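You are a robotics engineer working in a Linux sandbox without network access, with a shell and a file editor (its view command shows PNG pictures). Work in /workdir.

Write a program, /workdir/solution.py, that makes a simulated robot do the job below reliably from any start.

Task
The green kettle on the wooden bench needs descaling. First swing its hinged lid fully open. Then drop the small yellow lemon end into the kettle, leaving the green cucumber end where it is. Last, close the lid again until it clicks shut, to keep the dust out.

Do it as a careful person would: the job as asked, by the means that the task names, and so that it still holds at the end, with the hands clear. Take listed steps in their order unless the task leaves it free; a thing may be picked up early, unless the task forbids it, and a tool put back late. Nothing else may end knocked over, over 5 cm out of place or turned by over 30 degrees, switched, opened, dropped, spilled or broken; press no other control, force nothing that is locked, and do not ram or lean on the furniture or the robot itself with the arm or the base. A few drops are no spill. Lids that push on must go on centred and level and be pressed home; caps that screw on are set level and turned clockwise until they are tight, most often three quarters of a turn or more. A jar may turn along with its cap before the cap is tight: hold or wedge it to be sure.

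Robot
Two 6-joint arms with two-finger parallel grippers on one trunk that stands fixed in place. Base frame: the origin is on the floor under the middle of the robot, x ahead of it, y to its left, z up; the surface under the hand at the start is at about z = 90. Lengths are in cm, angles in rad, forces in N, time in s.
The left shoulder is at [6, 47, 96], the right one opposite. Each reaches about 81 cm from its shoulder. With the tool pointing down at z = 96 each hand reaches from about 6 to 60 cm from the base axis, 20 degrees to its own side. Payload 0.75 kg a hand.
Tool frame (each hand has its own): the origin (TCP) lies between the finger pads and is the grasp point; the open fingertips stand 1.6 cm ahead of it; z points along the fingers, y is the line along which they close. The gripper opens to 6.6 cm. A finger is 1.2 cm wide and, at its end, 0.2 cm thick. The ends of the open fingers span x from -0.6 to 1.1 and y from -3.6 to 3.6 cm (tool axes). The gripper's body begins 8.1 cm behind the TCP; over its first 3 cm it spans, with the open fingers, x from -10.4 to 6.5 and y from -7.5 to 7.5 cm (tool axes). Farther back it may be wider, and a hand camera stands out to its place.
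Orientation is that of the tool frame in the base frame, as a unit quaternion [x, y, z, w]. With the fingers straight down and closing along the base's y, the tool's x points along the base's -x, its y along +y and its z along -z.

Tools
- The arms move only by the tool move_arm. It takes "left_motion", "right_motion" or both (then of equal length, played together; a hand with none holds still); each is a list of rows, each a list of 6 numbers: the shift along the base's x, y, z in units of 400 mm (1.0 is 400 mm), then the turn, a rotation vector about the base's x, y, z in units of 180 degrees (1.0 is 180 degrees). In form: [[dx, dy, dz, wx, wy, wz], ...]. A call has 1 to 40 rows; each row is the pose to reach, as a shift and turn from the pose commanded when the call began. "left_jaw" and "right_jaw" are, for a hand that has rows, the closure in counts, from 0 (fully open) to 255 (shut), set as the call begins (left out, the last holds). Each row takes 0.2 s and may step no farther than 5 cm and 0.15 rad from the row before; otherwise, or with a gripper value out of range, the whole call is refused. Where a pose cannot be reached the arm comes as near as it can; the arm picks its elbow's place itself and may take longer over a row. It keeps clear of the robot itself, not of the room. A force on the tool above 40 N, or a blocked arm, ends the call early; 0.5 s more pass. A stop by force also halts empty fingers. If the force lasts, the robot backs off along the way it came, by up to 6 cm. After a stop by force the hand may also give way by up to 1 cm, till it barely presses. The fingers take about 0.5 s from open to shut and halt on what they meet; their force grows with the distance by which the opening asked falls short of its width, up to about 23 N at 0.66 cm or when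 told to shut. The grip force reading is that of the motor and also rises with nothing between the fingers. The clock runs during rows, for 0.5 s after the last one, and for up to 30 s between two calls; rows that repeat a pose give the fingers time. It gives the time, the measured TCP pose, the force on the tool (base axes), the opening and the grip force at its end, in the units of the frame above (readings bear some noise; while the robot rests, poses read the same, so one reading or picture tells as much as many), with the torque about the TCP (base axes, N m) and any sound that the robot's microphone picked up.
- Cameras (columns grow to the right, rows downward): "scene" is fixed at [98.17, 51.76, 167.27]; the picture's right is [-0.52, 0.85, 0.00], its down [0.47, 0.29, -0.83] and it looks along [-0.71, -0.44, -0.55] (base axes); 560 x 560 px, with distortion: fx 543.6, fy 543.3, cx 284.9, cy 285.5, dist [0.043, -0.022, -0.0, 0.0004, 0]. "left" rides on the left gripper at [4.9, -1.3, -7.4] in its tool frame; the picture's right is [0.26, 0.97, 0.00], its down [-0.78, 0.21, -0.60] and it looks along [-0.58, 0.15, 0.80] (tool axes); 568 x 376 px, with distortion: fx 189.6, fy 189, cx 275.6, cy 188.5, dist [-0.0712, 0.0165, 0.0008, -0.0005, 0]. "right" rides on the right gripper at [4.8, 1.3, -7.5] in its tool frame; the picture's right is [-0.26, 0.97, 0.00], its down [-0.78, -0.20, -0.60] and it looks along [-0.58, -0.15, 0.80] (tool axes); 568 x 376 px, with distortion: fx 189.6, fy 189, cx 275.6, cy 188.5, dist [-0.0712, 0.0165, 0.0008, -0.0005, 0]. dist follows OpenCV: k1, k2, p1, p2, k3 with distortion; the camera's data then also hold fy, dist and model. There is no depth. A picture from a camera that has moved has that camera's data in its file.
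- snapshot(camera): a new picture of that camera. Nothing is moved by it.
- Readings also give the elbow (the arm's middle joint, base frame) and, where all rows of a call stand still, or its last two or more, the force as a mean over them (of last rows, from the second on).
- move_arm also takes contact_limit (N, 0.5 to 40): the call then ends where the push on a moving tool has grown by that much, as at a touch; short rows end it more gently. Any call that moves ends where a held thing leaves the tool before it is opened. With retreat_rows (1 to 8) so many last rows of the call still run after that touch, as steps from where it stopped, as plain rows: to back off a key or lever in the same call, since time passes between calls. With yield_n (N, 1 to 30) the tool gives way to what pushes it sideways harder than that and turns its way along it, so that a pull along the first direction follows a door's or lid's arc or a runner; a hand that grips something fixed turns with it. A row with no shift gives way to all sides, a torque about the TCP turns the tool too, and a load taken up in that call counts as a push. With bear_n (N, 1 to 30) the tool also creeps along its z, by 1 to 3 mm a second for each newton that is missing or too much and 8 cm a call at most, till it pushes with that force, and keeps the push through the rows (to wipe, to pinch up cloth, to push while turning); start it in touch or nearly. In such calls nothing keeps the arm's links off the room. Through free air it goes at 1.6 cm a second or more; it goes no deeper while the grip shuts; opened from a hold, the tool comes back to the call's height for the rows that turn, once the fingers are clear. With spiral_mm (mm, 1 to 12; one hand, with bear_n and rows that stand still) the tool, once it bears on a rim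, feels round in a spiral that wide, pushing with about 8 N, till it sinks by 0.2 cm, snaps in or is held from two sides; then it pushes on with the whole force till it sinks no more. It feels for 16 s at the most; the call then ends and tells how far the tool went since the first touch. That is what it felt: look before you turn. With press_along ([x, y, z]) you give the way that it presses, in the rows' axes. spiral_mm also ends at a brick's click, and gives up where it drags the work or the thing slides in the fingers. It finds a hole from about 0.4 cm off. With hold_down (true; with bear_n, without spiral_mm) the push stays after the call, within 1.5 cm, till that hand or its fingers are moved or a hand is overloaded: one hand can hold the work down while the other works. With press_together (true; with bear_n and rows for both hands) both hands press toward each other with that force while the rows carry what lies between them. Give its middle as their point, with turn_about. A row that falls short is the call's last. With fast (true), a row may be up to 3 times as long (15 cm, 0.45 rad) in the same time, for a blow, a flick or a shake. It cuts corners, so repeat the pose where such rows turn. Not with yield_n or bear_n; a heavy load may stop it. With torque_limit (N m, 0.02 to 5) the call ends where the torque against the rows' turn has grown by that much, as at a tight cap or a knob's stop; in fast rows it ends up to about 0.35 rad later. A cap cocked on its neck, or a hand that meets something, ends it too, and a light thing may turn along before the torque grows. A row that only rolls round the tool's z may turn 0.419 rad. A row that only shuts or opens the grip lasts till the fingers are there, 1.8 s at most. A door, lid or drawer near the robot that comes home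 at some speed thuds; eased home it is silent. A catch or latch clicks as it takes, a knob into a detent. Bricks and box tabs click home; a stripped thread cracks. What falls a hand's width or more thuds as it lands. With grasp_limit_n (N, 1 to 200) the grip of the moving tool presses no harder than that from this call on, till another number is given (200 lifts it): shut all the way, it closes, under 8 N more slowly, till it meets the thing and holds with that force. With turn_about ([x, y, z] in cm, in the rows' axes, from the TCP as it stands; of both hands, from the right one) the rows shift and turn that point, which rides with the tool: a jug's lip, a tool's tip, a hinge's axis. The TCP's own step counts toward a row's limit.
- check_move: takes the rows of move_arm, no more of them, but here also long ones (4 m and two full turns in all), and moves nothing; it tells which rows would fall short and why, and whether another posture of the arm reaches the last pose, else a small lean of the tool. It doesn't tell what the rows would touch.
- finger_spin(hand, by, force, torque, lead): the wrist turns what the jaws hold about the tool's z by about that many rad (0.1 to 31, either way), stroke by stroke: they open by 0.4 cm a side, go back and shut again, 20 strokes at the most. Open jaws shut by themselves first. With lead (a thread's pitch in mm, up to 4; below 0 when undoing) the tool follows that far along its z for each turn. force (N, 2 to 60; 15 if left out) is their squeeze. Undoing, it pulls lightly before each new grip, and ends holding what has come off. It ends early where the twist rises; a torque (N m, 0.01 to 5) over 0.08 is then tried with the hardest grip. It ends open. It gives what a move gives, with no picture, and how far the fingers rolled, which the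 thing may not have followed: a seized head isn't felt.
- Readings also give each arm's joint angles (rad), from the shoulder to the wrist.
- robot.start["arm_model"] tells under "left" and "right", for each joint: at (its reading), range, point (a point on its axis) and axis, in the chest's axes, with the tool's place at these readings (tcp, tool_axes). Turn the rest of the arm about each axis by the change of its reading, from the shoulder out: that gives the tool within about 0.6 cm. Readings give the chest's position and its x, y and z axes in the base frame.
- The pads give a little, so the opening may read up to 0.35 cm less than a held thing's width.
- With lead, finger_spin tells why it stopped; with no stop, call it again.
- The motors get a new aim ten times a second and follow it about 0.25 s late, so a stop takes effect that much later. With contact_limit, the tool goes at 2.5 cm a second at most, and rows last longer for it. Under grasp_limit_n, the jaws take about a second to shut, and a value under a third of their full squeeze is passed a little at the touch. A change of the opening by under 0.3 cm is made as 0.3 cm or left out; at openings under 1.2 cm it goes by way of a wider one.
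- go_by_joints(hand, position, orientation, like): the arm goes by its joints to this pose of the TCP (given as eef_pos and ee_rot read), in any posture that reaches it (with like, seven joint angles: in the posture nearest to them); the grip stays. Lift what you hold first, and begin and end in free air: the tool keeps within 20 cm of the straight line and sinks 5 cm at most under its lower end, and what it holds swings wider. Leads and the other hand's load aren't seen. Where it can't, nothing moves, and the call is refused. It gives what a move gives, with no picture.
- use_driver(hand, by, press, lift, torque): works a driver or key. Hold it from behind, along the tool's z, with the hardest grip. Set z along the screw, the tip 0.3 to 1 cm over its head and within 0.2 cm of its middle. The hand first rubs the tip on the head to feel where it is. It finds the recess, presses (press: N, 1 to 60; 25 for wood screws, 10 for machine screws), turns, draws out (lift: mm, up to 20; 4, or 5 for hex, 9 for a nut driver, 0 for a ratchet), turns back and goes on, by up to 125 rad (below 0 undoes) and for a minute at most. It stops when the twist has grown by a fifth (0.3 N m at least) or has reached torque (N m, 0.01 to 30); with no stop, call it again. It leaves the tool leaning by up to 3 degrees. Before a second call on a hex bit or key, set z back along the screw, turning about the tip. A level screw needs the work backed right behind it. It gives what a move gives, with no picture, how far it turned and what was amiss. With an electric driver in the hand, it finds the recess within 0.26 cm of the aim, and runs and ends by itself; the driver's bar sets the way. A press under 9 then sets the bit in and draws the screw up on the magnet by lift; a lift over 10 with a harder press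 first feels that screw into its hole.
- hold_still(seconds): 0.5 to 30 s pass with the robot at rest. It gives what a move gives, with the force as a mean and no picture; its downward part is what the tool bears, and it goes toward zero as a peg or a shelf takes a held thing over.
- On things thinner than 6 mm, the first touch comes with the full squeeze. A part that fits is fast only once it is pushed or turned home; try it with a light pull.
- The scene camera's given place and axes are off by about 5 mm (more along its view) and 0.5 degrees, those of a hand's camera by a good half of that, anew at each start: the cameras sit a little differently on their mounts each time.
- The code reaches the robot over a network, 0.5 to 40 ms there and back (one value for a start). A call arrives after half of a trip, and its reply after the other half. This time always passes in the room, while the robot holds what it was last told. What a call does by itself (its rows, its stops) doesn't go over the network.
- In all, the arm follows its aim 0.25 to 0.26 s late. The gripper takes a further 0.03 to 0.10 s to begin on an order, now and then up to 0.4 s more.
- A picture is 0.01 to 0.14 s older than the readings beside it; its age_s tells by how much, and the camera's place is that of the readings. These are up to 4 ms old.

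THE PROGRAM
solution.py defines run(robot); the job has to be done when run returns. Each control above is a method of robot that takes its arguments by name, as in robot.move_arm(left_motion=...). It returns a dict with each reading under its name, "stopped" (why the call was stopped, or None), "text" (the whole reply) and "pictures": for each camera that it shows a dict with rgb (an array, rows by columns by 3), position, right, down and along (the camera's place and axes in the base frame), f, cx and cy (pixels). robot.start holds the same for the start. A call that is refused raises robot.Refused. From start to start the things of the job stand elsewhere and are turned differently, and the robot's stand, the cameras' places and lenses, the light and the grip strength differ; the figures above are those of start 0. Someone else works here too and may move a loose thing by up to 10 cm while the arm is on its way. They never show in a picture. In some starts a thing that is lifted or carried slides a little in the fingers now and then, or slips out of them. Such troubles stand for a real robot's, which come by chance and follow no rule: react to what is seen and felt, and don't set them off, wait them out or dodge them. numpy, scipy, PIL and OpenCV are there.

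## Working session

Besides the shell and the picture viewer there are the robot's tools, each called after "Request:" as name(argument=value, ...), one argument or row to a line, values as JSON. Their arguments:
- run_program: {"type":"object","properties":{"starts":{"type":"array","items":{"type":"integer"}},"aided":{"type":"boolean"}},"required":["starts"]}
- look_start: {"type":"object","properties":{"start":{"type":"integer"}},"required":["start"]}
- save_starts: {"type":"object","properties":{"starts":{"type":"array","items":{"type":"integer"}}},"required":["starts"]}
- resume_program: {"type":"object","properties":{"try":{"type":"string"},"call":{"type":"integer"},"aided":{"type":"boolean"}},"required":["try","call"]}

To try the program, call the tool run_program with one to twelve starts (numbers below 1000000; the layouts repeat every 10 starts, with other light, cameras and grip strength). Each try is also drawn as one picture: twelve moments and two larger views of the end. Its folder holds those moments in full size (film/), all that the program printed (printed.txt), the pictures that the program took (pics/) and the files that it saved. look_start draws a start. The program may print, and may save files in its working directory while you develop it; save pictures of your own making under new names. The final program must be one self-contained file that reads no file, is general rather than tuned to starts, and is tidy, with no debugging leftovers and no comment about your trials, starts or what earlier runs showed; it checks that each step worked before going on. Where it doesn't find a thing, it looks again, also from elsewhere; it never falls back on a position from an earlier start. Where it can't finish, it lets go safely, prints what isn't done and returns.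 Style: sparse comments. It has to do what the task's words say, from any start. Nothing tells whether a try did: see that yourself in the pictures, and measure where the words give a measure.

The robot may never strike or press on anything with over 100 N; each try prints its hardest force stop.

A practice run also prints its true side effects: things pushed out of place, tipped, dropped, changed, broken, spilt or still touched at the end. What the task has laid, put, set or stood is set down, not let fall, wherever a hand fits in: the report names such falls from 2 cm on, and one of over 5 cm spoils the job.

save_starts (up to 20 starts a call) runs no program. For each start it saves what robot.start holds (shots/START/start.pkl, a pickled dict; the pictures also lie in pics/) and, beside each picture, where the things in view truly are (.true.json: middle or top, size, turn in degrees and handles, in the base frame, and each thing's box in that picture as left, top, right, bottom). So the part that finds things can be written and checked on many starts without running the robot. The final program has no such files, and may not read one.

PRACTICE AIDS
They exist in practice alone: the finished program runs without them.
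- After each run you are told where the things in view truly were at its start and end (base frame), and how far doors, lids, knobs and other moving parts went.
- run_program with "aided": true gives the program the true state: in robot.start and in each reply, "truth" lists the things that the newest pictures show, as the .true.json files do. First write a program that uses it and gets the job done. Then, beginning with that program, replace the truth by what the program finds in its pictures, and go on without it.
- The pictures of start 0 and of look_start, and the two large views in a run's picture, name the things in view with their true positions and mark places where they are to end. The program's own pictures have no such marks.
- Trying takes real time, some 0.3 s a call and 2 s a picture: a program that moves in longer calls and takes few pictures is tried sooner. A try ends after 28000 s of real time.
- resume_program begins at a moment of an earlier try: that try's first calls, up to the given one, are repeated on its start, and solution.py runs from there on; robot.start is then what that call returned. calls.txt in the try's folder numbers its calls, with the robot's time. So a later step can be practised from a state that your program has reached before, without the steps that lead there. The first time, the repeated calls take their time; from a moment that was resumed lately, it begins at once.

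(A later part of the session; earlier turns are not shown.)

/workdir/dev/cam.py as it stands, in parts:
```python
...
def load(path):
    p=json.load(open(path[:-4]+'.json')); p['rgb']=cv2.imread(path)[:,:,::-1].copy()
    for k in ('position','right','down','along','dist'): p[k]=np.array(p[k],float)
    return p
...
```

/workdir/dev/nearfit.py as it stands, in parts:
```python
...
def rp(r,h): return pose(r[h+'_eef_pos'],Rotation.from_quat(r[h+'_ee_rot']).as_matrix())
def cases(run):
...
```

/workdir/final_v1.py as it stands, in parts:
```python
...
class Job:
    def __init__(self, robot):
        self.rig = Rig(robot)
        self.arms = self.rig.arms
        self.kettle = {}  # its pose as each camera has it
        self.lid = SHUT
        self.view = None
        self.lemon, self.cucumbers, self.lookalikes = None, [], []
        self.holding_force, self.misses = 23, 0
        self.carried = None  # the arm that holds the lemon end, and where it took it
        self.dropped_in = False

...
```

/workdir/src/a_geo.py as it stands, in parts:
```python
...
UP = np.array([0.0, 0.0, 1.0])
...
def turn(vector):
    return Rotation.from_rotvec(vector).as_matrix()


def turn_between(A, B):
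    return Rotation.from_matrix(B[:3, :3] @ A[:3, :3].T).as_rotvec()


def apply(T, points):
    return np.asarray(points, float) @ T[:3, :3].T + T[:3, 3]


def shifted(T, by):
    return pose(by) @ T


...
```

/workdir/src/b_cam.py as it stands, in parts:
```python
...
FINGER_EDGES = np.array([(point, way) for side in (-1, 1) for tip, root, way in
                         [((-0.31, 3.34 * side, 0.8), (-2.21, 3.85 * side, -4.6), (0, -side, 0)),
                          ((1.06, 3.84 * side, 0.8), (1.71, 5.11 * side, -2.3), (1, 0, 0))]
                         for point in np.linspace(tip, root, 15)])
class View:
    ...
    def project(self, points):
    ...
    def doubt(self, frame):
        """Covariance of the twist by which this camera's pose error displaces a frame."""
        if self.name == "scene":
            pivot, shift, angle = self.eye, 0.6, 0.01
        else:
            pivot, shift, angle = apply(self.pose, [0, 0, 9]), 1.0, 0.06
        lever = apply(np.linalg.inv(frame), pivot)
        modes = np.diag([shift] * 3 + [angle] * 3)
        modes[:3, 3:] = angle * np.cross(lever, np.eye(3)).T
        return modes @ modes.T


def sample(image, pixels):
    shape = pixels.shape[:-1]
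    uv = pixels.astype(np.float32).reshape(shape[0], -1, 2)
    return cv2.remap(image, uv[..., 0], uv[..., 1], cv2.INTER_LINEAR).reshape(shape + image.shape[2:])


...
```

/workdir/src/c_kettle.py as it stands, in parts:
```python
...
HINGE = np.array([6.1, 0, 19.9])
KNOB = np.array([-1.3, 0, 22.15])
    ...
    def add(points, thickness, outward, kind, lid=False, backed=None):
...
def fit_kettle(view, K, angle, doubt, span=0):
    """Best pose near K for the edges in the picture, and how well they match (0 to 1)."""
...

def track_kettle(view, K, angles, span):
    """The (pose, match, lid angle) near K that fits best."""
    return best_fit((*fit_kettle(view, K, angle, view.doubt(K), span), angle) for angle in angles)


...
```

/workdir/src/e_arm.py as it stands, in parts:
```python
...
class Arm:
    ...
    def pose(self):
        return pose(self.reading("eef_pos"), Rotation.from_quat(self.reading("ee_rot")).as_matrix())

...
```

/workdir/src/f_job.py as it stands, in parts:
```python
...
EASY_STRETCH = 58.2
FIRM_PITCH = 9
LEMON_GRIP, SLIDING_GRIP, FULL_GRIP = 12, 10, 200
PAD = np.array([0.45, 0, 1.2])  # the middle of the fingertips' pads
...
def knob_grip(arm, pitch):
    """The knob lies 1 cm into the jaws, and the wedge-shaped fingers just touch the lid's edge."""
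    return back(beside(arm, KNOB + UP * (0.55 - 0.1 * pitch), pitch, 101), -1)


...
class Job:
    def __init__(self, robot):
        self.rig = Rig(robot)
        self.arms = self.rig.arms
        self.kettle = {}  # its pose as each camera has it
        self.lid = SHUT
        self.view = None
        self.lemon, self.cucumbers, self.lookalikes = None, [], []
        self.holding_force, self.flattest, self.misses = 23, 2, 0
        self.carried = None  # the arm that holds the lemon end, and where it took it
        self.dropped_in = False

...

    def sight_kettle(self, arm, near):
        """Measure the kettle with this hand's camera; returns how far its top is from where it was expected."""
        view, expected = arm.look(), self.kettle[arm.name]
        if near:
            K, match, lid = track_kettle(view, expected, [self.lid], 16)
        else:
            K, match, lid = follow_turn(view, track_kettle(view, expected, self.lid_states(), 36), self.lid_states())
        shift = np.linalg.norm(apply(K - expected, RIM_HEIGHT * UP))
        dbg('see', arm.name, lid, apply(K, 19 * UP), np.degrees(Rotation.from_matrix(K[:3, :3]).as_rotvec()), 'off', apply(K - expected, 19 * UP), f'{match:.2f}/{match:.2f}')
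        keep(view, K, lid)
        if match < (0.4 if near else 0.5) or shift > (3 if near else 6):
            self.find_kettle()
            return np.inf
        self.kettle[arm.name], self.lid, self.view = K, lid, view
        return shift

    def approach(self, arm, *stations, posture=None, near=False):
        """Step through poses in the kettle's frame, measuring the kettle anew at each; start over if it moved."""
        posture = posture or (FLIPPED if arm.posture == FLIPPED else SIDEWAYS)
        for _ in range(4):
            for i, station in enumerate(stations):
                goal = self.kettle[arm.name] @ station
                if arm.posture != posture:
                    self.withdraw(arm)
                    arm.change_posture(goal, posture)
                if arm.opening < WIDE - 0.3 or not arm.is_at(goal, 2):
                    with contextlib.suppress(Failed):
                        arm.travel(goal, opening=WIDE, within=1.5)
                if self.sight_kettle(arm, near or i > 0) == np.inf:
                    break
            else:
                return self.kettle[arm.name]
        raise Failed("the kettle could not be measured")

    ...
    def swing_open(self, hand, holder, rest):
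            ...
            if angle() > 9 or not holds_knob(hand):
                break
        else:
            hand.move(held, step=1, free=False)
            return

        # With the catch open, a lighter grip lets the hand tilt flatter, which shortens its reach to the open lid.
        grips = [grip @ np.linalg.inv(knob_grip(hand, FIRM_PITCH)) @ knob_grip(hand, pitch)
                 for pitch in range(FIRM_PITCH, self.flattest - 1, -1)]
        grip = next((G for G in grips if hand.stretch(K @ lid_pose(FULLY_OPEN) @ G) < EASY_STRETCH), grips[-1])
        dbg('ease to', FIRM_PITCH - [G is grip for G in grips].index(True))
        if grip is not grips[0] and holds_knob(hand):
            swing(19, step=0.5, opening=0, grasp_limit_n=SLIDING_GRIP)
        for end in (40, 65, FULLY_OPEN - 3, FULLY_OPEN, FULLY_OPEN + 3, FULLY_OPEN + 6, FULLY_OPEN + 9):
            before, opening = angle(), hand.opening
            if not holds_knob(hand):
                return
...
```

```bash
cd /workdir; cat > dev/nearfit2.py <<'E'
exec(open('/workdir/dev/nearfit.py').read().split("if __name__")[0])
def doubt(v,frame,shift,angle):
    pivot=apply(v.pose,[0,0,9]); lever=apply(np.linalg.inv(frame),pivot)
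    modes=np.diag([shift]*3+[angle]*3); modes[:3,3:]=angle*np.cross(lever,np.eye(3)).T
    return modes@modes.T
for run in sys.argv[1:]:
    for run,n,a,v,K0,K1,P,op in cases(run):
        def off(K): return apply(np.linalg.inv(K@knob_grip(a,9)),P[:3,3])[:2]
        def tilt(K): return np.degrees(np.linalg.norm(turn_between(K0,K)))
        out=[f'{run[5:]:18}{n:4} {v.name[0]} op {op:.2f}','used',off(K1),f'{tilt(K1):.1f}']
        for s in (0.015,0.008):
            K,m=fit_kettle(v,K0,0,doubt(v,K0,1.0,s),16); out+=['|',s,off(K),f'{tilt(K):.1f} {m:.2f}']
        print(*out)
E
python3 dev/nearfit2.py runs/036* runs/032* runs/030* runs/028* runs/027* 2>&1 | tail -40; ls runs/031_start137906 runs/031_start137906/pics | head -80 | tr '\n' ' '; sed -n 1,60p runs/031_start137906/calls.txt | cut -c1-150
```

```text
036_start137906     28 l op 1.72 used [ 1.32 -0.54] 4.7 | 0.015 [0.76 0.05] 0.6 0.42 | 0.008 [0.78 0.06] 0.4 0.43
036_start137906    103 l op 1.85 used [ 0.34 -0.21] 1.6 | 0.015 [ 0.19 -0.09] 1.1 0.40 | 0.008 [ 0.22 -0.13] 0.6 0.40
036_start137906    172 l op 1.76 used [ 1.31 -0.58] 5.7 | 0.015 [0.74 0.08] 0.6 0.42 | 0.008 [0.75 0.08] 0.4 0.42
036_start137906    247 l op 1.85 used [ 0.5  -0.15] 1.6 | 0.015 [ 0.34 -0.14] 1.1 0.43 | 0.008 [ 0.36 -0.15] 0.6 0.42
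036_start137906    315 l op 1.76 used [ 0.98 -0.32] 4.7 | 0.015 [0.52 0.14] 1.1 0.43 | 0.008 [0.58 0.08] 0.4 0.42
036_start137906    394 r op 1.81 used [-0.09 -0.08] 1.0 | 0.015 [-0.09 -0.04] 0.7 0.51 | 0.008 [-0.08 -0.01] 0.4 0.51
036_start137906    470 r op 1.81 used [-0.09 -0.16] 1.0 | 0.015 [-0.08 -0.15] 0.8 0.51 | 0.008 [-0.08 -0.14] 0.5 0.51
032_start137906     22 l op 1.83 used [ 0.43 -0.3 ] 2.5 | 0.015 [ 0.34 -0.18] 0.7 0.41 | 0.008 [ 0.32 -0.16] 0.4 0.41
030_start11150      22 r op 1.86 used [ 0.26 -0.09] 0.6 | 0.015 [ 0.24 -0.1 ] 0.4 0.51 | 0.008 [ 0.24 -0.11] 0.2 0.51
030_start12261      22 l op 1.97 used [ 0.2  -0.03] 0.5 | 0.015 [ 0.19 -0.04] 0.3 0.51 | 0.008 [ 0.19 -0.03] 0.2 0.52
030_start13372      22 l op 1.87 used [ 0.18 -0.08] 0.7 | 0.015 [ 0.17 -0.08] 0.6 0.53 | 0.008 [ 0.17 -0.08] 0.5 0.53
030_start14483      28 r op 1.84 used [0.14 0.35] 1.3 | 0.015 [0.14 0.37] 0.9 0.52 | 0.008 [0.11 0.37] 0.4 0.51
030_start15594      21 r op 1.80 used [0.1  0.23] 0.8 | 0.015 [0.09 0.25] 0.5 0.46 | 0.008 [0.1  0.26] 0.4 0.46
030_start16605      24 l op 1.82 used [0.08 0.2 ] 0.9 | 0.015 [0.06 0.2 ] 0.7 0.55 | 0.008 [0.05 0.18] 0.4 0.55
030_start17716      22 r op 1.78 used [ 0.05 -0.01] 2.0 | 0.015 [ 0.08 -0.04] 1.0 0.48 | 0.008 [ 0.09 -0.01] 0.6 0.47
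030_start18827      22 r op 1.83 used [-0.   -0.11] 0.7 | 0.015 [-0.  -0.1] 0.6 0.50 | 0.008 [-0.01 -0.08] 0.5 0.50
030_start19938      22 l op 1.91 used [0.65 0.1 ] 1.2 | 0.015 [0.65 0.11] 0.8 0.55 | 0.008 [0.6 0.2] 0.3 0.54
030_start21049      28 r op 1.83 used [ 0.15 -0.02] 1.4 | 0.015 [ 0.15 -0.03] 0.4 0.46 | 0.008 [ 0.15 -0.03] 0.2 0.46
028_start18         23 l op 1.84 used [0.78 0.07] 0.3 | 0.015 [0.77 0.07] 0.2 0.46 | 0.008 [0.77 0.06] 0.2 0.46
028_start30         22 r op 1.83 used [ 0.34 -0.07] 0.5 | 0.015 [ 0.35 -0.07] 0.3 0.51 | 0.008 [ 0.35 -0.08] 0.2 0.51
028_start35         22 l op 1.81 used [0.14 0.14] 0.7 | 0.015 [0.14 0.14] 0.5 0.54 | 0.008 [0.14 0.15] 0.3 0.54
028_start36         22 r op 1.77 used [0.1  0.01] 0.8 | 0.015 [0.09 0.01] 0.7 0.49 | 0.008 [0.1  0.02] 0.5 0.49
028_start9828       22 l op 1.91 used [ 0.68 -0.  ] 1.1 | 0.015 [0.69 0.04] 0.6 0.54 | 0.008 [0.68 0.07] 0.4 0.54
027_start1040       22 r op 1.86 used [ 0.16 -0.13] 1.3 | 0.015 [ 0.15 -0.16] 0.3 0.55 | 0.008 [ 0.14 -0.17] 0.2 0.55
027_start10939      22 r op 1.82 used [0.23 0.05] 1.7 | 0.015 [0.25 0.03] 0.6 0.53 | 0.008 [0.26 0.03] 0.3 0.53
027_start2151       22 r op 1.87 used [0.03 0.02] 1.2 | 0.015 [0.05 0.  ] 0.4 0.54 | 0.008 [0.04 0.01] 0.1 0.54
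027_start3262       22 l op 1.83 used [ 0.06 -0.08] 1.1 | 0.015 [ 0.06 -0.08] 0.7 0.53 | 0.008 [ 0.06 -0.07] 0.5 0.53
027_start4373       22 r op 1.80 used [0.22 0.4 ] 1.2 | 0.015 [0.2  0.42] 0.8 0.52 | 0.008 [0.18 0.43] 0.5 0.51
027_start5484       22 r op 1.79 used [0.17 0.26] 0.8 | 0.015 [0.19 0.26] 0.5 0.51 | 0.008 [0.17 0.26] 0.4 0.52
027_start6595       22 l op 1.83 used [0.26 0.21] 0.9 | 0.015 [0.26 0.21] 0.8 0.53 | 0.008 [0.25 0.19] 0.6 0.53
027_start7606       22 r op 1.80 used [ 0.05 -0.06] 1.1 | 0.015 [ 0.04 -0.04] 0.9 0.51 | 0.008 [ 0.04 -0.02] 0.4 0.50
027_start8717       22 r op 1.82 used [-0.17 -0.16] 0.7 | 0.015 [-0.16 -0.15] 0.6 0.54 | 0.008 [-0.15 -0.14] 0.4 0.53
027_start9828       22 l op 1.91 used [0.67 0.02] 0.8 | 0.015 [0.67 0.05] 0.6 0.53 | 0.008 [0.66 0.06] 0.4 0.52
runs/031_start137906: calls.txt film film.png pics printed.txt solution.py  runs/031_start137906/pics: 000_left.json 000_left.png 000_right.json 000_right.png 000_scene.json 000_scene.png 001_scene.json 001_scene.png 007_left.json 007_left.png 011_right.json 011_right.png 012_right.json 012_right.png 015_right.json 015_right.png 021_left.json 021_left.png 023_left.json 023_left.png 057_left.json 057_left.png 059_left.json 059_left.png 062_right.json 062_right.png 063_right.json 063_right.png 066_right.json 066_right.png 072_left.json 072_left.png 074_left.json 074_left.png 099_left.json 099_left.png 100_left.json 100_left.png 102_right.json 102_right.png 103_right.json 103_right.png 106_right.json 106_right.png 112_left.json 112_left.png 114_left.json 114_left.png 142_left.json 142_left.png 143_left.json 143_left.png 146_right.json 146_right.png 147_right.json 147_right.png 149_right.json 149_right.png 155_left.json 155_left.png 157_left.json 157_left.png 183_left.json 183_left.png 184_scene.json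 184_scene.png 186_right.json 186_right.png 191_left.json 191_left.png 194_left.json 1 0.3 s snapshot
2 6.5 s go_by_joints
3 8.3 s go_by_joints
4 10.2 s go_by_joints
5 11.2 s go_by_joints
6 11.2 s snapshot
7 15.1 s go_by_joints
8 16.5 s go_by_joints
9 16.5 s snapshot
10 19.1 s snapshot
11 23.6 s move_arm
12 23.6 s snapshot
13 25.5 s move_arm
14 27.1 s move_arm
15 28.6 s move_arm
16 30.5 s move_arm
17 30.5 s snapshot
18 32.4 s move_arm
19 32.4 s snapshot
20 34.3 s move_arm
21 35.8 s move_arm
22 37.7 s move_arm
23 39.1 s move_arm
24 40.0 s move_arm
25 41.0 s move_arm
26 41.9 s move_arm
27 42.8 s move_arm
28 43.8 s move_arm
29 45.7 s move_arm
30 49.0 s move_arm
31 52.2 s move_arm
32 55.1 s move_arm
33 58.3 s move_arm
34 59.8 s move_arm
35 61.4 s move_arm
36 62.9 s move_arm
37 64.7 s move_arm
38 66.7 s move_arm
39 70.0 s move_arm
40 70.8 s go_by_joints
41 72.4 s move_arm
42 73.1 s go_by_joints
43 75.1 s move_arm
44 79.0 s move_arm
45 79.0 s snapshot
46 82.4 s move_arm
47 82.5 s snapshot
48 86.4 s move_arm
49 86.4 s snapshot
50 88.8 s snapshot
51 93.1 s move_arm
52 93.1 s snapshot
53 94.9 s move_arm
54 96.5 s move_arm
55 98.0 s move_arm
56 100.0 s move_arm
57 100.0 s snapshot
58 101.8 s move_arm
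59 101.8 s snapshot
60 103.7 s move_arm
```

```bash
cd /workdir; cat > dev/nearfit3.py <<'E'
exec(open('/workdir/dev/nearfit2.py').read().split("for run in sys")[0])
run='runs/031_start137906'
def pic(n):
    p=json.load(open(f'{run}/pics/{n:03}_left.json')); p['rgb']=cv2.imread(f'{run}/pics/{n:03}_left.png')[:,:,::-1].copy(); return p
v0=View('left',pic(0)); R0=Rotation.from_quat([0.001,1,0,-0.004]).as_matrix()
C=R0.T@v0.pose[:3,:3]
def V(n):
    p=pic(n); R=View('left',p).pose[:3,:3]@C.T
    return View('left',p,R@np.array([0,-0.16,-0.8]))
K=pose([45.9,-0.65,90.5],turn(np.radians([-0.23,1.3,-2.1]))); K[:3,3]+=np.array([44.65,-0.69,109.45])-apply(K,19*UP)
for a,b in ((21,23),(72,74),(112,114),(155,157)):
    va,vb=V(a),V(b)
    K0,m0=fit_kettle(va,K,0,va.doubt(K),16)
    K1,m1=fit_kettle(vb,K0,0,vb.doubt(K0),16)
    K2,m2=fit_kettle(vb,K0,0,doubt(vb,K0,1,0.01),16)
    for k,m in ((K0,m0),(K1,m1),(K2,m2)): print(a,apply(k,KNOB),apply(k,HINGE),np.degrees(Rotation.from_matrix(k[:3,:3]).as_rotvec()),round(m,2))
    print(); K=K0
E
python3 dev/nearfit3.py; grep -n "doubt" src/*.py
```

```text
21 [ 43.4   -0.65 112.65] [ 50.74  -0.96 110.23] [-0.2   1.32 -2.35] 0.62
21 [ 43.11  -0.97 111.89] [ 50.6   -1.33 110.01] [-3.02 -2.75 -1.9 ] 0.44
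21 [ 43.83  -0.69 112.6 ] [ 51.16  -0.97 110.13] [ 0.27  1.75 -2.29] 0.42

72 [ 43.4   -0.24 113.11] [ 50.75  -0.38 110.71] [-0.98  1.19 -0.74] 0.61
72 [ 43.8   -0.58 112.75] [ 51.04  -0.66 110.04] [-2.39  3.65  0.21] 0.45
72 [ 43.77  -0.5  113.08] [ 51.12  -0.61 110.67] [-0.33  1.25 -0.75] 0.42

112 [ 43.44  -0.25 113.16] [ 50.79  -0.35 110.75] [-0.97  1.22 -0.46] 0.6
112 [ 43.15  -0.77 112.38] [ 50.63  -0.74 110.44] [-3.6  -2.35  1.29] 0.43
112 [ 43.77  -0.5  113.07] [ 51.12  -0.57 110.67] [-0.22  1.17 -0.46] 0.41

155 [ 43.38  -0.17 113.18] [ 50.73  -0.07 110.77] [-1.09  1.24  1.08] 0.6
155 [ 43.81  -0.52 112.82] [ 51.05  -0.18 110.12] [-2.21  3.46  3.39] 0.42
155 [ 43.72  -0.42 113.08] [ 51.07  -0.3  110.65] [-0.45  1.39  1.04] 0.41

src/b_cam.py:55:    def doubt(self, frame):
src/c_kettle.py:137:def fit_kettle(view, K, angle, doubt, span=0):
src/c_kettle.py:139:    stiffness, gradients = np.linalg.inv(doubt), view.gradients(0.8)
src/c_kettle.py:165:    return best_fit((*fit_kettle(view, K, angle, view.doubt(K), span), angle) for angle in angles)
src/c_kettle.py:219:    fit = best_fit((*fit_kettle(view, K, angle, view.doubt(K) + on_bench, span), angle) for angle in angles
src/f_head.py:12:        K2, m = fit_kettle(v, K, angle, v.doubt(K), span)
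```

```bash
cd /workdir; python3 - <<'E'
import re
def sub(f,a,b):
    s=open(f).read(); assert s.count(a)==1,(f,a,s.count(a)); open(f,'w').write(s.replace(a,b))
sub('src/b_cam.py','''    def doubt(self, frame):
        """Covariance of the twist by which this camera's pose error displaces a frame."""''','''    def doubt(self, frame, steady=False):
        """Covariance of the twist by which this camera's pose error displaces a frame.

        A steady frame was just measured from close by, with much the same error in direction."""''')
sub('src/b_cam.py','apply(self.pose, [0, 0, 9]), 1.0, 0.06','apply(self.pose, [0, 0, 9]), 1.0, 0.013 if steady else 0.06')
sub('src/c_kettle.py','def track_kettle(view, K, angles, span):','def track_kettle(view, K, angles, span, steady=False):')
sub('src/c_kettle.py','view.doubt(K), span), angle) for angle in angles)','view.doubt(K, steady), span), angle) for angle in angles)')
sub('src/f_job.py','def sight_kettle(self, arm, near):','def sight_kettle(self, arm, near, steady=False):')
sub('src/f_job.py','track_kettle(view, expected, [self.lid], 16)','track_kettle(view, expected, [self.lid], 16, steady)')
sub('src/f_job.py','self.sight_kettle(arm, near or i > 0) == np.inf','self.sight_kettle(arm, near or i > 0, steady=i > 0) == np.inf')
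sub('src/f_job.py','match < (0.4 if near else 0.5)','match < (0.36 if steady else 0.4 if near else 0.5)')
sub('src/f_job.py','self.holding_force, self.flattest, self.misses = 23, 2, 0','self.holding_force, self.misses = 23, 0')
sub('src/f_job.py','range(FIRM_PITCH, self.flattest - 1, -1)','range(FIRM_PITCH, FLAT_PITCH - 1, -1)')
sub('src/f_job.py','FIRM_PITCH = 9\n','FIRM_PITCH, FLAT_PITCH = 9, 2\n')
E
cat > dev/steadyall.py <<'E'
exec(open('/workdir/dev/nearfit.py').read().split("def cases")[0])
# wrong-pose matches: what does the steady fit score when the kettle is not where expected?
exec('def cases'+open('/workdir/dev/nearfit.py').read().split("def cases")[1].split("if __name__")[0])
rng=np.random.default_rng(0); out=[]
for run in sys.argv[1:]:
    for run,n,a,v,K0,K1,P,op in cases(run):
        good=track_kettle(v,K0,[0],16,True); row=[]
        for d in (1.5,2.5,4,7):
            t=rng.uniform(0,6.28); Kb=shifted(K0,d*np.array([np.cos(t),np.sin(t),0]))
            K,m,_=track_kettle(v,Kb,[0],16,True)
            row.append(f'{d}: err {np.linalg.norm(apply(K-good[0],KNOB)):.1f} m {m:.2f}')
        print(run[5:],f'{good[1]:.2f}',' | '.join(row))
E
python3 dev/steadyall.py runs/036* runs/030* runs/028*
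```

```text
036_start137906 0.43 1.5: err 1.3 m 0.37 | 2.5: err 1.2 m 0.28 | 4: err 3.4 m 0.21 | 7: err 6.2 m 0.10
036_start137906 0.40 1.5: err 1.7 m 0.38 | 2.5: err 0.5 m 0.33 | 4: err 3.6 m 0.28 | 7: err 8.0 m 0.31
036_start137906 0.41 1.5: err 1.5 m 0.37 | 2.5: err 0.3 m 0.34 | 4: err 2.2 m 0.29 | 7: err 6.1 m 0.11
036_start137906 0.43 1.5: err 1.5 m 0.38 | 2.5: err 1.5 m 0.32 | 4: err 6.8 m 0.28 | 7: err 6.7 m 0.16
036_start137906 0.43 1.5: err 1.5 m 0.38 | 2.5: err 2.5 m 0.32 | 4: err 4.2 m 0.24 | 7: err 6.2 m 0.22
036_start137906 0.51 1.5: err 0.0 m 0.51 | 2.5: err 0.4 m 0.37 | 4: err 3.6 m 0.24 | 7: err 6.1 m 0.19
036_start137906 0.51 1.5: err 0.0 m 0.51 | 2.5: err 4.1 m 0.28 | 4: err 2.8 m 0.22 | 7: err 5.5 m 0.09
030_start11150 0.51 1.5: err 0.0 m 0.51 | 2.5: err 0.7 m 0.31 | 4: err 3.9 m 0.23 | 7: err 6.7 m 0.29
030_start12261 0.52 1.5: err 0.0 m 0.51 | 2.5: err 0.5 m 0.47 | 4: err 4.5 m 0.21 | 7: err 6.6 m 0.24
030_start13372 0.53 1.5: err 0.0 m 0.53 | 2.5: err 0.4 m 0.43 | 4: err 3.7 m 0.22 | 7: err 5.6 m 0.29
030_start14483 0.52 1.5: err 0.0 m 0.52 | 2.5: err 3.8 m 0.29 | 4: err 4.2 m 0.23 | 7: err 7.8 m 0.26
030_start15594 0.46 1.5: err 0.0 m 0.46 | 2.5: err 0.2 m 0.40 | 4: err 6.4 m 0.31 | 7: err 6.0 m 0.30
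030_start16605 0.55 1.5: err 0.0 m 0.54 | 2.5: err 0.7 m 0.35 | 4: err 5.0 m 0.33 | 7: err 6.5 m 0.18
030_start17716 0.48 1.5: err 0.3 m 0.41 | 2.5: err 0.0 m 0.47 | 4: err 3.2 m 0.27 | 7: err 6.8 m 0.22
030_start18827 0.50 1.5: err 0.0 m 0.50 | 2.5: err 1.2 m 0.24 | 4: err 6.9 m 0.28 | 7: err 5.9 m 0.10
030_start19938 0.55 1.5: err 0.0 m 0.55 | 2.5: err 2.4 m 0.29 | 4: err 3.5 m 0.24 | 7: err 7.3 m 0.28
030_start21049 0.46 1.5: err 0.0 m 0.46 | 2.5: err 3.7 m 0.28 | 4: err 2.7 m 0.23 | 7: err 5.0 m 0.15
028_start18 0.46 1.5: err 0.2 m 0.47 | 2.5: err 2.6 m 0.29 | 4: err 3.9 m 0.24 | 7: err 5.3 m 0.18
028_start30 0.51 1.5: err 0.0 m 0.51 | 2.5: err 0.8 m 0.30 | 4: err 4.3 m 0.26 | 7: err 6.3 m 0.22
028_start35 0.54 1.5: err 0.0 m 0.54 | 2.5: err 0.6 m 0.37 | 4: err 2.6 m 0.22 | 7: err 6.4 m 0.20
028_start36 0.49 1.5: err 0.0 m 0.49 | 2.5: err 1.6 m 0.30 | 4: err 3.7 m 0.20 | 7: err 6.6 m 0.18
028_start9828 0.54 1.5: err 0.0 m 0.54 | 2.5: err 0.3 m 0.51 | 4: err 3.6 m 0.28 | 7: err 5.9 m 0.16
```

```bash
cd /workdir; cat > dev/mountall.py <<'E'
exec(open('/workdir/dev/nearfit.py').read().split("def cases")[0])
ims=[];seen=set();M=[]
for run in sorted(glob.glob('runs/03[01]*')+glob.glob('runs/02[78]*')):
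    s=run.split('start')[1]
    if s in seen: continue
    seen.add(s); row=[]
    for h,q in (('left',[0.001,1,0,-0.004]),('right',[-0.001,1,-0.001,-0.003])):
        p=json.load(open(f'{run}/pics/000_{h}.json')); p['rgb']=cv2.imread(f'{run}/pics/000_{h}.png')[:,:,::-1].copy()
        v=View(h,p); 
        if not M and h=='left': print({k:p[k] for k in p if k!='rgb'})
        row.append(v)
    M.append((s,row))
pickle.dump(M,open('/tmp/mv.pkl','wb'))
E
python3 dev/mountall.py; for r in runs/02[78]* runs/030* runs/032*; do echo $r $(grep -h mount $r/trace.txt | cut -c10-); done
```

```text
{'position': [25.29, 45.82, 123.24], 'right': [-0.2556, 0.9668, 0.0016], 'down': [0.7791, 0.205, 0.5925], 'along': [0.5724, 0.1527, -0.8056], 'f': 189.6, 'cx': 275.6, 'cy': 188.5, 'fy': 189.0, 'dist': [-0.0712, 0.0165, 0.0008, -0.0005, 0], 'model': 'radial', 'age_s': 0.053}
runs/027_start1040 [ 0.24 0.16 -0.32] [ 0.24 -0.08 0. ]
runs/027_start10939 [-0.16 0.08 0.32] [ 0.48 0. -0.48]
runs/027_start2151 [-0.48 0. 0.48] [-0.16 0.08 0.64]
runs/027_start3262 [ 0.16 -0.16 -0.08] [0.56 0. 0.08]
runs/027_start4373 [0.08 0.16 0. ] [ 0.08 -0.16 -0.16]
runs/027_start5484 [-0.16 0.24 0.16] [-0.24 0.08 0. ]
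runs/027_start6595 [ 0.08 0. -0.24] [ 0.32 0. -0.08]
runs/027_start7606 [-0.08 0.08 0.08] [ 0.4 -0.16 0.08]
runs/027_start8717 [-0.16 -0.08 0.16] [-0.24 0.32 0.32]
runs/027_start9828 [ 0. 0.24 -0.08] [ 0.16 -0.08 0.16]
runs/028_start18 [ 0.08 0.32 -0.48] [-0.4 -0.16 0.32]
runs/028_start30 [ 0.56 0.08 -0.32] [0.08 0.16 0. ]
runs/028_start35 [0.16 0. 0. ] [ 0.24 -0.24 0. ]
runs/028_start36 [ 0.08 0. -0.24] [ 0.08 -0.24 0.24]
runs/028_start9828 [ 0. 0.24 -0.08] [ 0.16 -0.08 0.16]
runs/030_start11150 [0. 0. 0.4] [ 0.32 0.08 -0.24]
runs/030_start12261 [-0.08 0.08 -0.16] [ 0.08 0. -0.32]
runs/030_start13372 [-0.16 0.24 0.48] [-0.24 -0.24 0.16]
runs/030_start14483 [ 0.08 0.16 -0.08] [-0.16 -0.08 0.24]
runs/030_start15594 [ 0.4 -0.16 -0.32] [ 0.32 -0.08 0.08]
runs/030_start16605 [0.16 0.32 0.48] [0. 0.08 0.32]
runs/030_start17716 [ 0.32 0.08 -0.4 ] [ 0.4 0.16 -0.48]
runs/030_start18827 [ 0.4 0.08 -0.32] [ 0.08 -0.24 0. ]
runs/030_start19938 [ 0. 0.24 -0.48] [-0.08 -0.08 0.16]
runs/030_start21049 [0. 0.24 0.24] [-0.08 -0.4 0.4 ]
runs/032_start137906 [ 0. -0.16 -0.8 ] [-0.24 -0.24 0.16]
```

View /workdir/runs/036_start137906/pics/000_left.png

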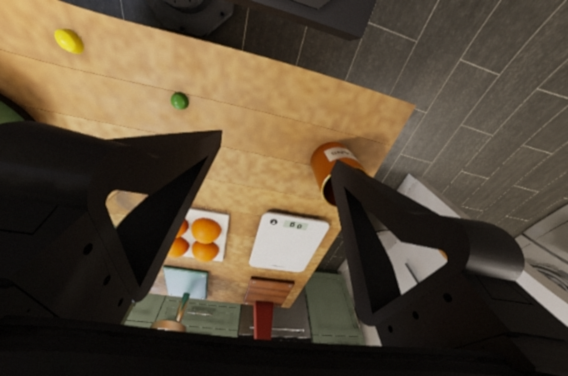

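```bash
cd /workdir; cat > dev/mountall2.py <<'E'
exec(open('/workdir/dev/nearfit.py').read().split("def cases")[0])
M=pickle.load(open('/tmp/mv.pkl','rb'))
Ts={'left':pose([30.07,47.04,115.82],Rotation.from_quat([0.001,1,0,-0.004]).as_matrix()),'right':pose([30.06,-47.03,115.79],Rotation.from_quat([-0.001,1,-0.001,-0.003]).as_matrix())}
nom={'left':[4.9,-1.3,-7.4],'right':[4.8,1.3,-7.5]}
def me(view,T,n=10):
    shade = np.log(np.maximum(cv2.GaussianBlur(view.rgb[..., 0].astype(np.float32), (0, 0), 0.7), 70))
    tries = 0.08 * np.array(list(itertools.product(range(-n, n+1), repeat=3)))
    points, off = FINGER_EDGES[:, 0] - tries[:, None], 0.07 * FINGER_EDGES[:, 1]
    outside, inside = (sample(shade, view.project(apply(T, side))) for side in (points + off, points - off))
    s=np.tanh(1.5 * (outside - inside)).mean(1) - 0.1 * (tries ** 2).sum(1)
    return tries[s.argmax()],round(float(s.max()),2)
ims=[]
for s,row in M:
    if s in ('137906','73652','904474','651235','366728','59318','402310','980240'):
        for v in row:
            T=Ts[v.name]; a,b=me(v,T),me(v,T,15)
            print(s,v.name,apply(np.linalg.inv(T),v.eye),a,b)
            if s=='137906' and v.name=='left':
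                for e in (0*a[0],a[0],b[0]):
                    im=cv2.resize(v.rgb,None,fx=3,fy=3,interpolation=cv2.INTER_CUBIC)
                    for u in v.project(apply(T,FINGER_EDGES[:,0]-e)): cv2.circle(im,tuple(int(x) for x in (u+.5)*3),2,(0,255,0),-1)
                    ims.append(im[330:1020,300:1400])
cv2.imwrite('/tmp/m.png',np.vstack(ims[:2])[:,:,::-1])
E
python3 dev/mountall2.py
```

```text
137906 left [ 4.97 -1.39 -7.33] (array([-0.24, -0.16, -0.16]), 0.53) (array([-0.24, -0.16, -0.16]), 0.53)
137906 right [ 4.82  1.25 -7.5 ] (array([-0.24, -0.24,  0.16]), 0.75) (array([-0.24, -0.24,  0.16]), 0.75)
366728 left [ 4.9  -1.32 -7.42] (array([-0.32,  0.32,  0.24]), 0.67) (array([-0.32,  0.32,  0.24]), 0.67)
366728 right [ 4.85  1.33 -7.49] (array([ 0.24, -0.08, -0.48]), 0.8) (array([ 0.24, -0.08, -0.48]), 0.8)
402310 left [ 4.86 -1.33 -7.37] (array([0.08, 0.24, 0.  ]), 0.54) (array([0.08, 0.24, 0.  ]), 0.54)
402310 right [ 4.83  1.32 -7.43] (array([-0.08, -0.08,  0.08]), 0.72) (array([-0.08, -0.08,  0.08]), 0.72)
59318 left [ 4.78 -1.28 -7.3 ] (array([ 0.56, -0.24, -0.72]), 0.61) (array([ 0.56, -0.24, -0.72]), 0.61)
59318 right [ 4.84  1.27 -7.46] (array([ 0.08,  0.16, -0.24]), 0.85) (array([ 0.08,  0.16, -0.24]), 0.85)
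651235 left [ 4.92 -1.39 -7.41] (array([-0.16, -0.08,  0.16]), 0.68) (array([-0.16, -0.08,  0.16]), 0.68)
651235 right [ 4.87  1.3  -7.45] (array([-0.16,  0.16,  0.24]), 0.7) (array([-0.16,  0.16,  0.24]), 0.7)
73652 left [ 4.84 -1.35 -7.4 ] (array([-0.4 ,  0.4 ,  0.24]), 0.68) (array([-0.4 ,  0.4 ,  0.24]), 0.68)
73652 right [ 4.81  1.19 -7.49] (array([ 0.16,  0.24, -0.16]), 0.67) (array([ 0.16,  0.24, -0.16]), 0.67)
904474 left [ 4.89 -1.35 -7.39] (array([-0.24,  0.  , -0.24]), 0.59) (array([-0.24,  0.  , -0.24]), 0.59)
904474 right [ 4.78  1.33 -7.51] (array([-0.64,  0.  ,  0.64]), 0.76) (array([-0.64,  0.  ,  0.64]), 0.76)
980240 left [ 4.85 -1.26 -7.41] (array([-0.32,  0.32,  0.56]), 0.61) (array([-0.32,  0.32,  0.56]), 0.61)
980240 right [ 4.76  1.29 -7.44] (array([-0.24, -0.16, -0.08]), 0.83) (array([-0.24, -0.16, -0.08]), 0.83)
```

View /tmp/m.png

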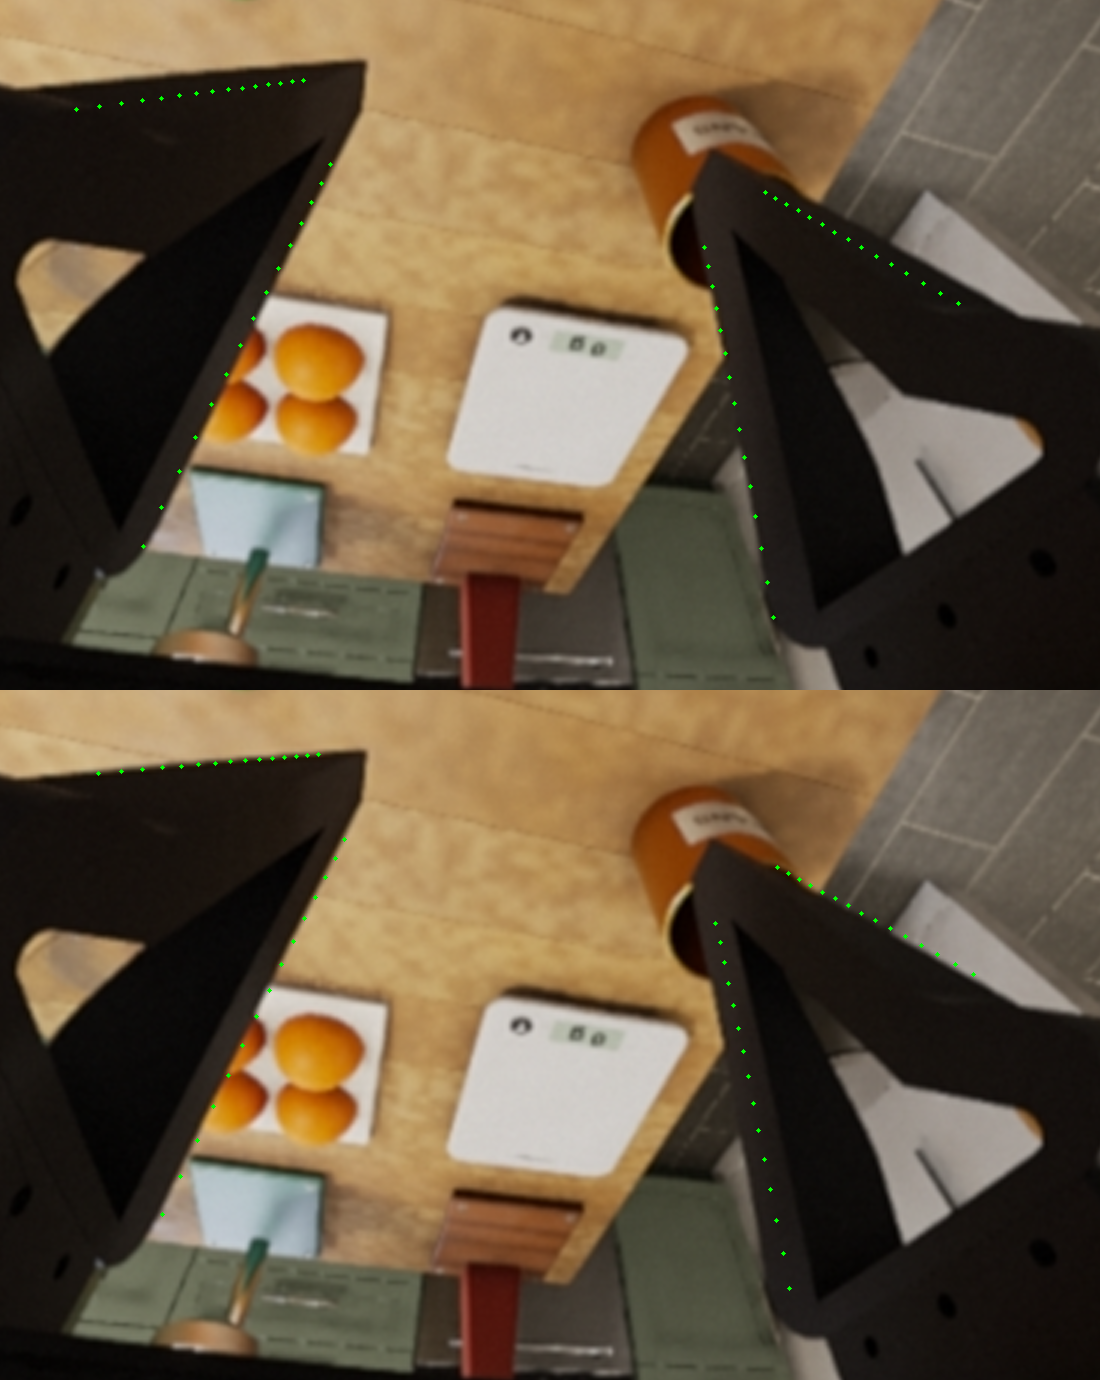

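```bash
cd /workdir; cat > dev/mountall3.py <<'E'
exec(open('/workdir/dev/nearfit.py').read().split("def cases")[0])
def me(view,T,n=10,prior=0.1):
    shade = np.log(np.maximum(cv2.GaussianBlur(view.rgb[..., 0].astype(np.float32), (0, 0), 0.7), 70))
    tries = 0.08 * np.array(list(itertools.product(range(-n, n+1), repeat=3)))
    points, off = FINGER_EDGES[:, 0] - tries[:, None], 0.07 * FINGER_EDGES[:, 1]
    outside, inside = (sample(shade, view.project(apply(T, side))) for side in (points + off, points - off))
    s=np.tanh(1.5 * (outside - inside)).mean(1) - prior * (tries ** 2).sum(1)
    return tries[s.argmax()],round(float(s.max()),2)
ims=[]
for run in ['runs/036_start137906']+sorted(glob.glob('runs/030*')):
    kept,log=pickle.load(open(f'{run}/kept.pkl','rb'))
    for h in ('left','right'):
        p=json.load(open(f'{run}/pics/000_{h}.json')); p['rgb']=cv2.imread(f'{run}/pics/000_{h}.png')[:,:,::-1].copy(); v=View(h,p)
        r=next(l[3] for l in log if h+'_eef_pos' in l[3]); T=rp(r,h)
        a,b=me(v,T),me(v,T,15,0)
        print(run,h,apply(np.linalg.inv(T),v.eye),a,b)
        if '036' in run and h=='left':
            for e in (a[0],b[0]):
                im=cv2.resize(v.rgb,None,fx=3,fy=3,interpolation=cv2.INTER_CUBIC)
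                for u in v.project(apply(T,FINGER_EDGES[:,0]-e)): cv2.circle(im,tuple(int(x) for x in (u+.5)*3),2,(0,255,0),-1)
                ims.append(im[330:1020,300:1400])
cv2.imwrite('/tmp/m.png',np.vstack(ims[:1])[:,:,::-1])
E
python3 dev/mountall3.py
```

```text
runs/036_start137906 left [  8.12  -9.58 -21.  ] (array([ 0.8, -0.8,  0.8]), 0.05) (array([ 0.24, -1.12,  0.72]), 0.25)
runs/036_start137906 right [ 4.8   1.22 -7.43] (array([-0.24, -0.24,  0.16]), 0.77) (array([-0.24, -0.24,  0.16]), 0.79)
runs/030_start11150 left [ 4.87 -1.3  -7.39] (array([0. , 0. , 0.4]), 0.55) (array([0. , 0. , 0.4]), 0.57)
runs/030_start11150 right [  7.79   9.59 -20.9 ] (array([ 0.24, -0.24,  0.08]), 0.07) (array([1.12, 1.12, 0.  ]), 0.25)
runs/030_start12261 left [  8.18  -9.61 -21.14] (array([ 0.8 , -0.8 ,  0.72]), 0.07) (array([ 0.32, -1.2 ,  0.32]), 0.25)
runs/030_start12261 right [ 4.85  1.21 -7.45] (array([ 0.08,  0.  , -0.32]), 0.76) (array([ 0.08,  0.  , -0.32]), 0.77)
runs/030_start13372 left [  7.74  -9.65 -21.31] (array([ 0.4 , -0.48,  0.32]), 0.12) (array([ 0.72, -0.16,  0.72]), 0.18)
runs/030_start13372 right [ 4.77  1.28 -7.45] (array([-0.16, -0.24,  0.  ]), 0.7) (array([-0.24, -0.24,  0.24]), 0.71)
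runs/030_start14483 left [  7.94  -9.73 -20.87] (array([ 0.56, -0.8 ,  0.72]), 0.09) (array([ 0.08, -1.04,  0.72]), 0.25)
runs/030_start14483 right [ 4.87  1.29 -7.41] (array([-0.16, -0.08,  0.4 ]), 0.83) (array([-0.16, -0.08,  0.4 ]), 0.85)
runs/030_start15594 left [ 4.83 -1.31 -7.4 ] (array([ 0.4 , -0.16, -0.32]), 0.5) (array([ 0.48, -0.16, -0.56]), 0.55)
runs/030_start15594 right [  6.91   9.8  -21.87] (array([0.08, 0.08, 0.  ]), 0.08) (array([ 1.2 , -0.8 ,  1.04]), 0.13)
runs/030_start16605 left [  7.34  -9.4  -21.21] (array([ 0.4, -0.8,  0.4]), 0.03) (array([ 1.04, -0.72, -0.08]), 0.14)
runs/030_start16605 right [ 4.78  1.29 -7.44] (array([0.  , 0.08, 0.32]), 0.74) (array([0.  , 0.08, 0.32]), 0.75)
runs/030_start17716 left [ 4.78 -1.24 -7.37] (array([ 0.32,  0.08, -0.4 ]), 0.5) (array([ 0.32,  0.08, -0.4 ]), 0.53)
runs/030_start17716 right [  7.63   9.48 -20.73] (array([0.72, 0.8 , 0.8 ]), 0.05) (array([-0.16,  1.2 ,  0.8 ]), 0.24)
runs/030_start18827 left [ 4.79 -1.32 -7.4 ] (array([ 0.4 ,  0.08, -0.24]), 0.5) (array([ 0.4 ,  0.08, -0.32]), 0.53)
runs/030_start18827 right [  7.53   9.47 -20.63] (array([ 0.  , -0.08,  0.  ]), -0.0) (array([-0.16,  1.2 ,  1.2 ]), 0.25)
runs/030_start19938 left [  7.3   -9.55 -20.83] (array([ 0.48, -0.8 ,  0.48]), 0.1) (array([ 0.8 , -1.12, -0.56]), 0.22)
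runs/030_start19938 right [ 4.75  1.36 -7.41] (array([-0.08, -0.08,  0.16]), 0.73) (array([-0.08, -0.08,  0.16]), 0.73)
runs/030_start21049 left [  7.74  -9.58 -20.64] (array([ 0.  ,  0.16, -0.08]), 0.01) (array([-0.4, -1.2,  1.2]), 0.25)
runs/030_start21049 right [ 4.77  1.33 -7.4 ] (array([-0.08, -0.4 ,  0.4 ]), 0.82) (array([-0.08, -0.4 ,  0.4 ]), 0.86)
```

View /tmp/m.png

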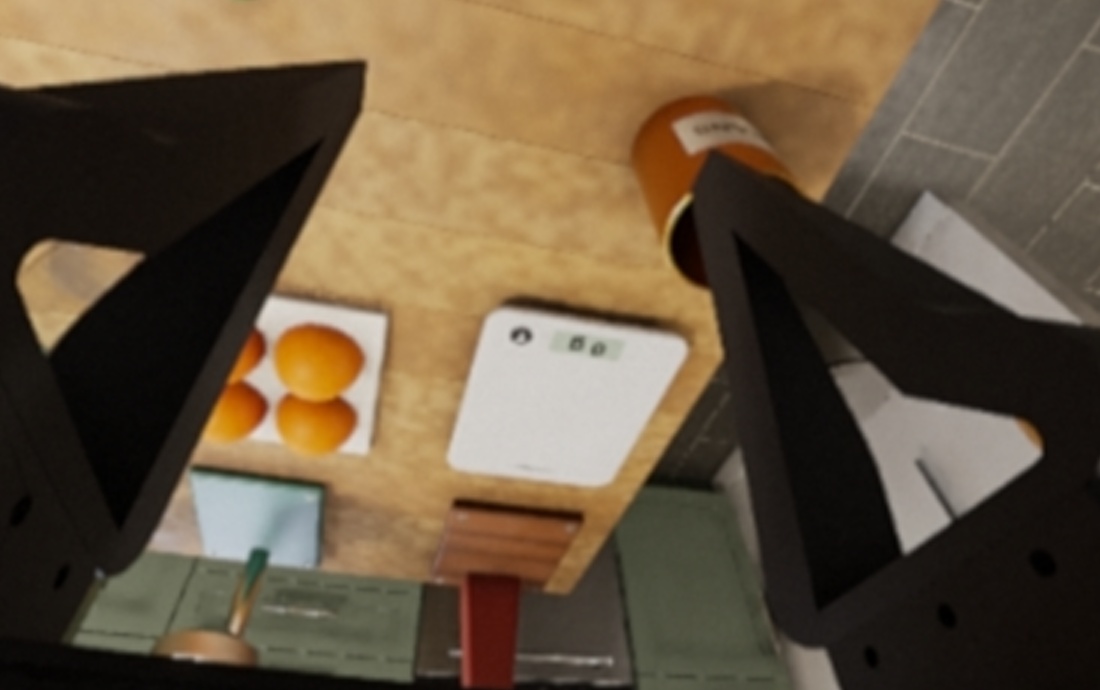

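```bash
cd /workdir; python3 - <<'E'
s=open('dev/mountall3.py').read()
s=s.replace("r=next(l[3] for l in log if h+'_eef_pos' in l[3]); T=rp(r,h)","""F=dict(zip([l[0] for l in log if l[1]=='snapshot'],sorted(glob.glob(f'{run}/pics/*.png'))[3:]))
        n=next(n for n in F if h in F[n][-10:]); r=[l[3] for l in log if l[0]<=n and h+'_eef_pos' in l[3]][-1]
        p2=json.load(open(F[n][:-4]+'.json')); p2['rgb']=p['rgb']; T=v.pose@np.linalg.inv(View(h,p2).pose)@rp(r,h)""").replace('ims[:1]','ims[:2]')
open('dev/mountall3.py','w').write(s)
E
python3 dev/mountall3.py
```

```text
runs/036_start137906 left [ 4.89 -1.29 -7.33] (array([ 0.  , -0.16, -0.72]), 0.52) (array([ 0.08, -0.16, -0.88]), 0.6)
runs/036_start137906 right [ 4.8   1.28 -7.49] (array([-0.32, -0.32,  0.32]), 0.73) (array([-0.32, -0.32,  0.32]), 0.76)
runs/030_start11150 left [ 4.78 -1.26 -7.43] (array([ 0.08, -0.08,  0.4 ]), 0.53) (array([ 0.08, -0.08,  0.48]), 0.55)
runs/030_start11150 right [ 4.81  1.21 -7.37] (array([ 0.32,  0.16, -0.24]), 0.78) (array([ 0.32,  0.16, -0.24]), 0.8)
runs/030_start12261 left [ 4.8  -1.25 -7.4 ] (array([-0.24,  0.08,  0.24]), 0.48) (array([-0.24,  0.08,  0.24]), 0.49)
runs/030_start12261 right [ 4.79  1.27 -7.51] (array([ 0.16,  0.  , -0.4 ]), 0.78) (array([ 0.16,  0.  , -0.4 ]), 0.8)
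runs/030_start13372 left [ 4.77 -1.26 -7.49] (array([-0.16,  0.24,  0.64]), 0.56) (array([-0.16,  0.24,  0.64]), 0.61)
runs/030_start13372 right [ 4.81  1.29 -7.43] (array([-0.24, -0.24,  0.08]), 0.72) (array([-0.24, -0.24,  0.08]), 0.73)
runs/030_start14483 left [ 4.82 -1.28 -7.42] (array([0.08, 0.16, 0.  ]), 0.58) (array([0.08, 0.16, 0.  ]), 0.59)
runs/030_start14483 right [ 4.81  1.24 -7.45] (array([-0.08,  0.  ,  0.24]), 0.85) (array([-0.08,  0.  ,  0.4 ]), 0.85)
runs/030_start15594 left [ 4.78 -1.24 -7.45] (array([ 0.48, -0.24, -0.32]), 0.5) (array([ 0.48, -0.24, -0.32]), 0.54)
runs/030_start15594 right [ 4.81  1.27 -7.39] (array([0.32, 0.  , 0.08]), 0.78) (array([0.32, 0.  , 0.08]), 0.79)
runs/030_start16605 left [ 4.78 -1.27 -7.45] (array([0.16, 0.32, 0.48]), 0.74) (array([0.16, 0.32, 0.48]), 0.78)
runs/030_start16605 right [ 4.8   1.32 -7.41] (array([0.  , 0.08, 0.16]), 0.74) (array([0.  , 0.08, 0.16]), 0.74)
runs/030_start17716 left [ 4.73 -1.31 -7.4 ] (array([ 0.32,  0.16, -0.32]), 0.5) (array([ 0.32,  0.16, -0.32]), 0.52)
runs/030_start17716 right [ 4.68  1.26 -7.4 ] (array([ 0.56,  0.16, -0.56]), 0.73) (array([ 0.56,  0.16, -0.56]), 0.79)
runs/030_start18827 left [ 4.79 -1.28 -7.38] (array([ 0.4 ,  0.  , -0.32]), 0.5) (array([ 0.4,  0. , -0.4]), 0.53)
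runs/030_start18827 right [ 4.77  1.18 -7.45] (array([ 0.24, -0.24,  0.  ]), 0.75) (array([ 0.24, -0.24,  0.  ]), 0.76)
runs/030_start19938 left [ 4.74 -1.22 -7.47] (array([ 0.08,  0.24, -0.32]), 0.69) (array([ 0.08,  0.24, -0.32]), 0.7)
runs/030_start19938 right [ 4.84  1.28 -7.37] (array([-0.16,  0.  ,  0.08]), 0.73) (array([-0.16,  0.  ,  0.08]), 0.73)
runs/030_start21049 left [ 4.74 -1.18 -7.43] (array([0.16, 0.16, 0.16]), 0.57) (array([0.16, 0.16, 0.16]), 0.58)
runs/030_start21049 right [ 4.81  1.33 -7.37] (array([-0.16, -0.4 ,  0.4 ]), 0.82) (array([-0.16, -0.4 ,  0.4 ]), 0.86)
```

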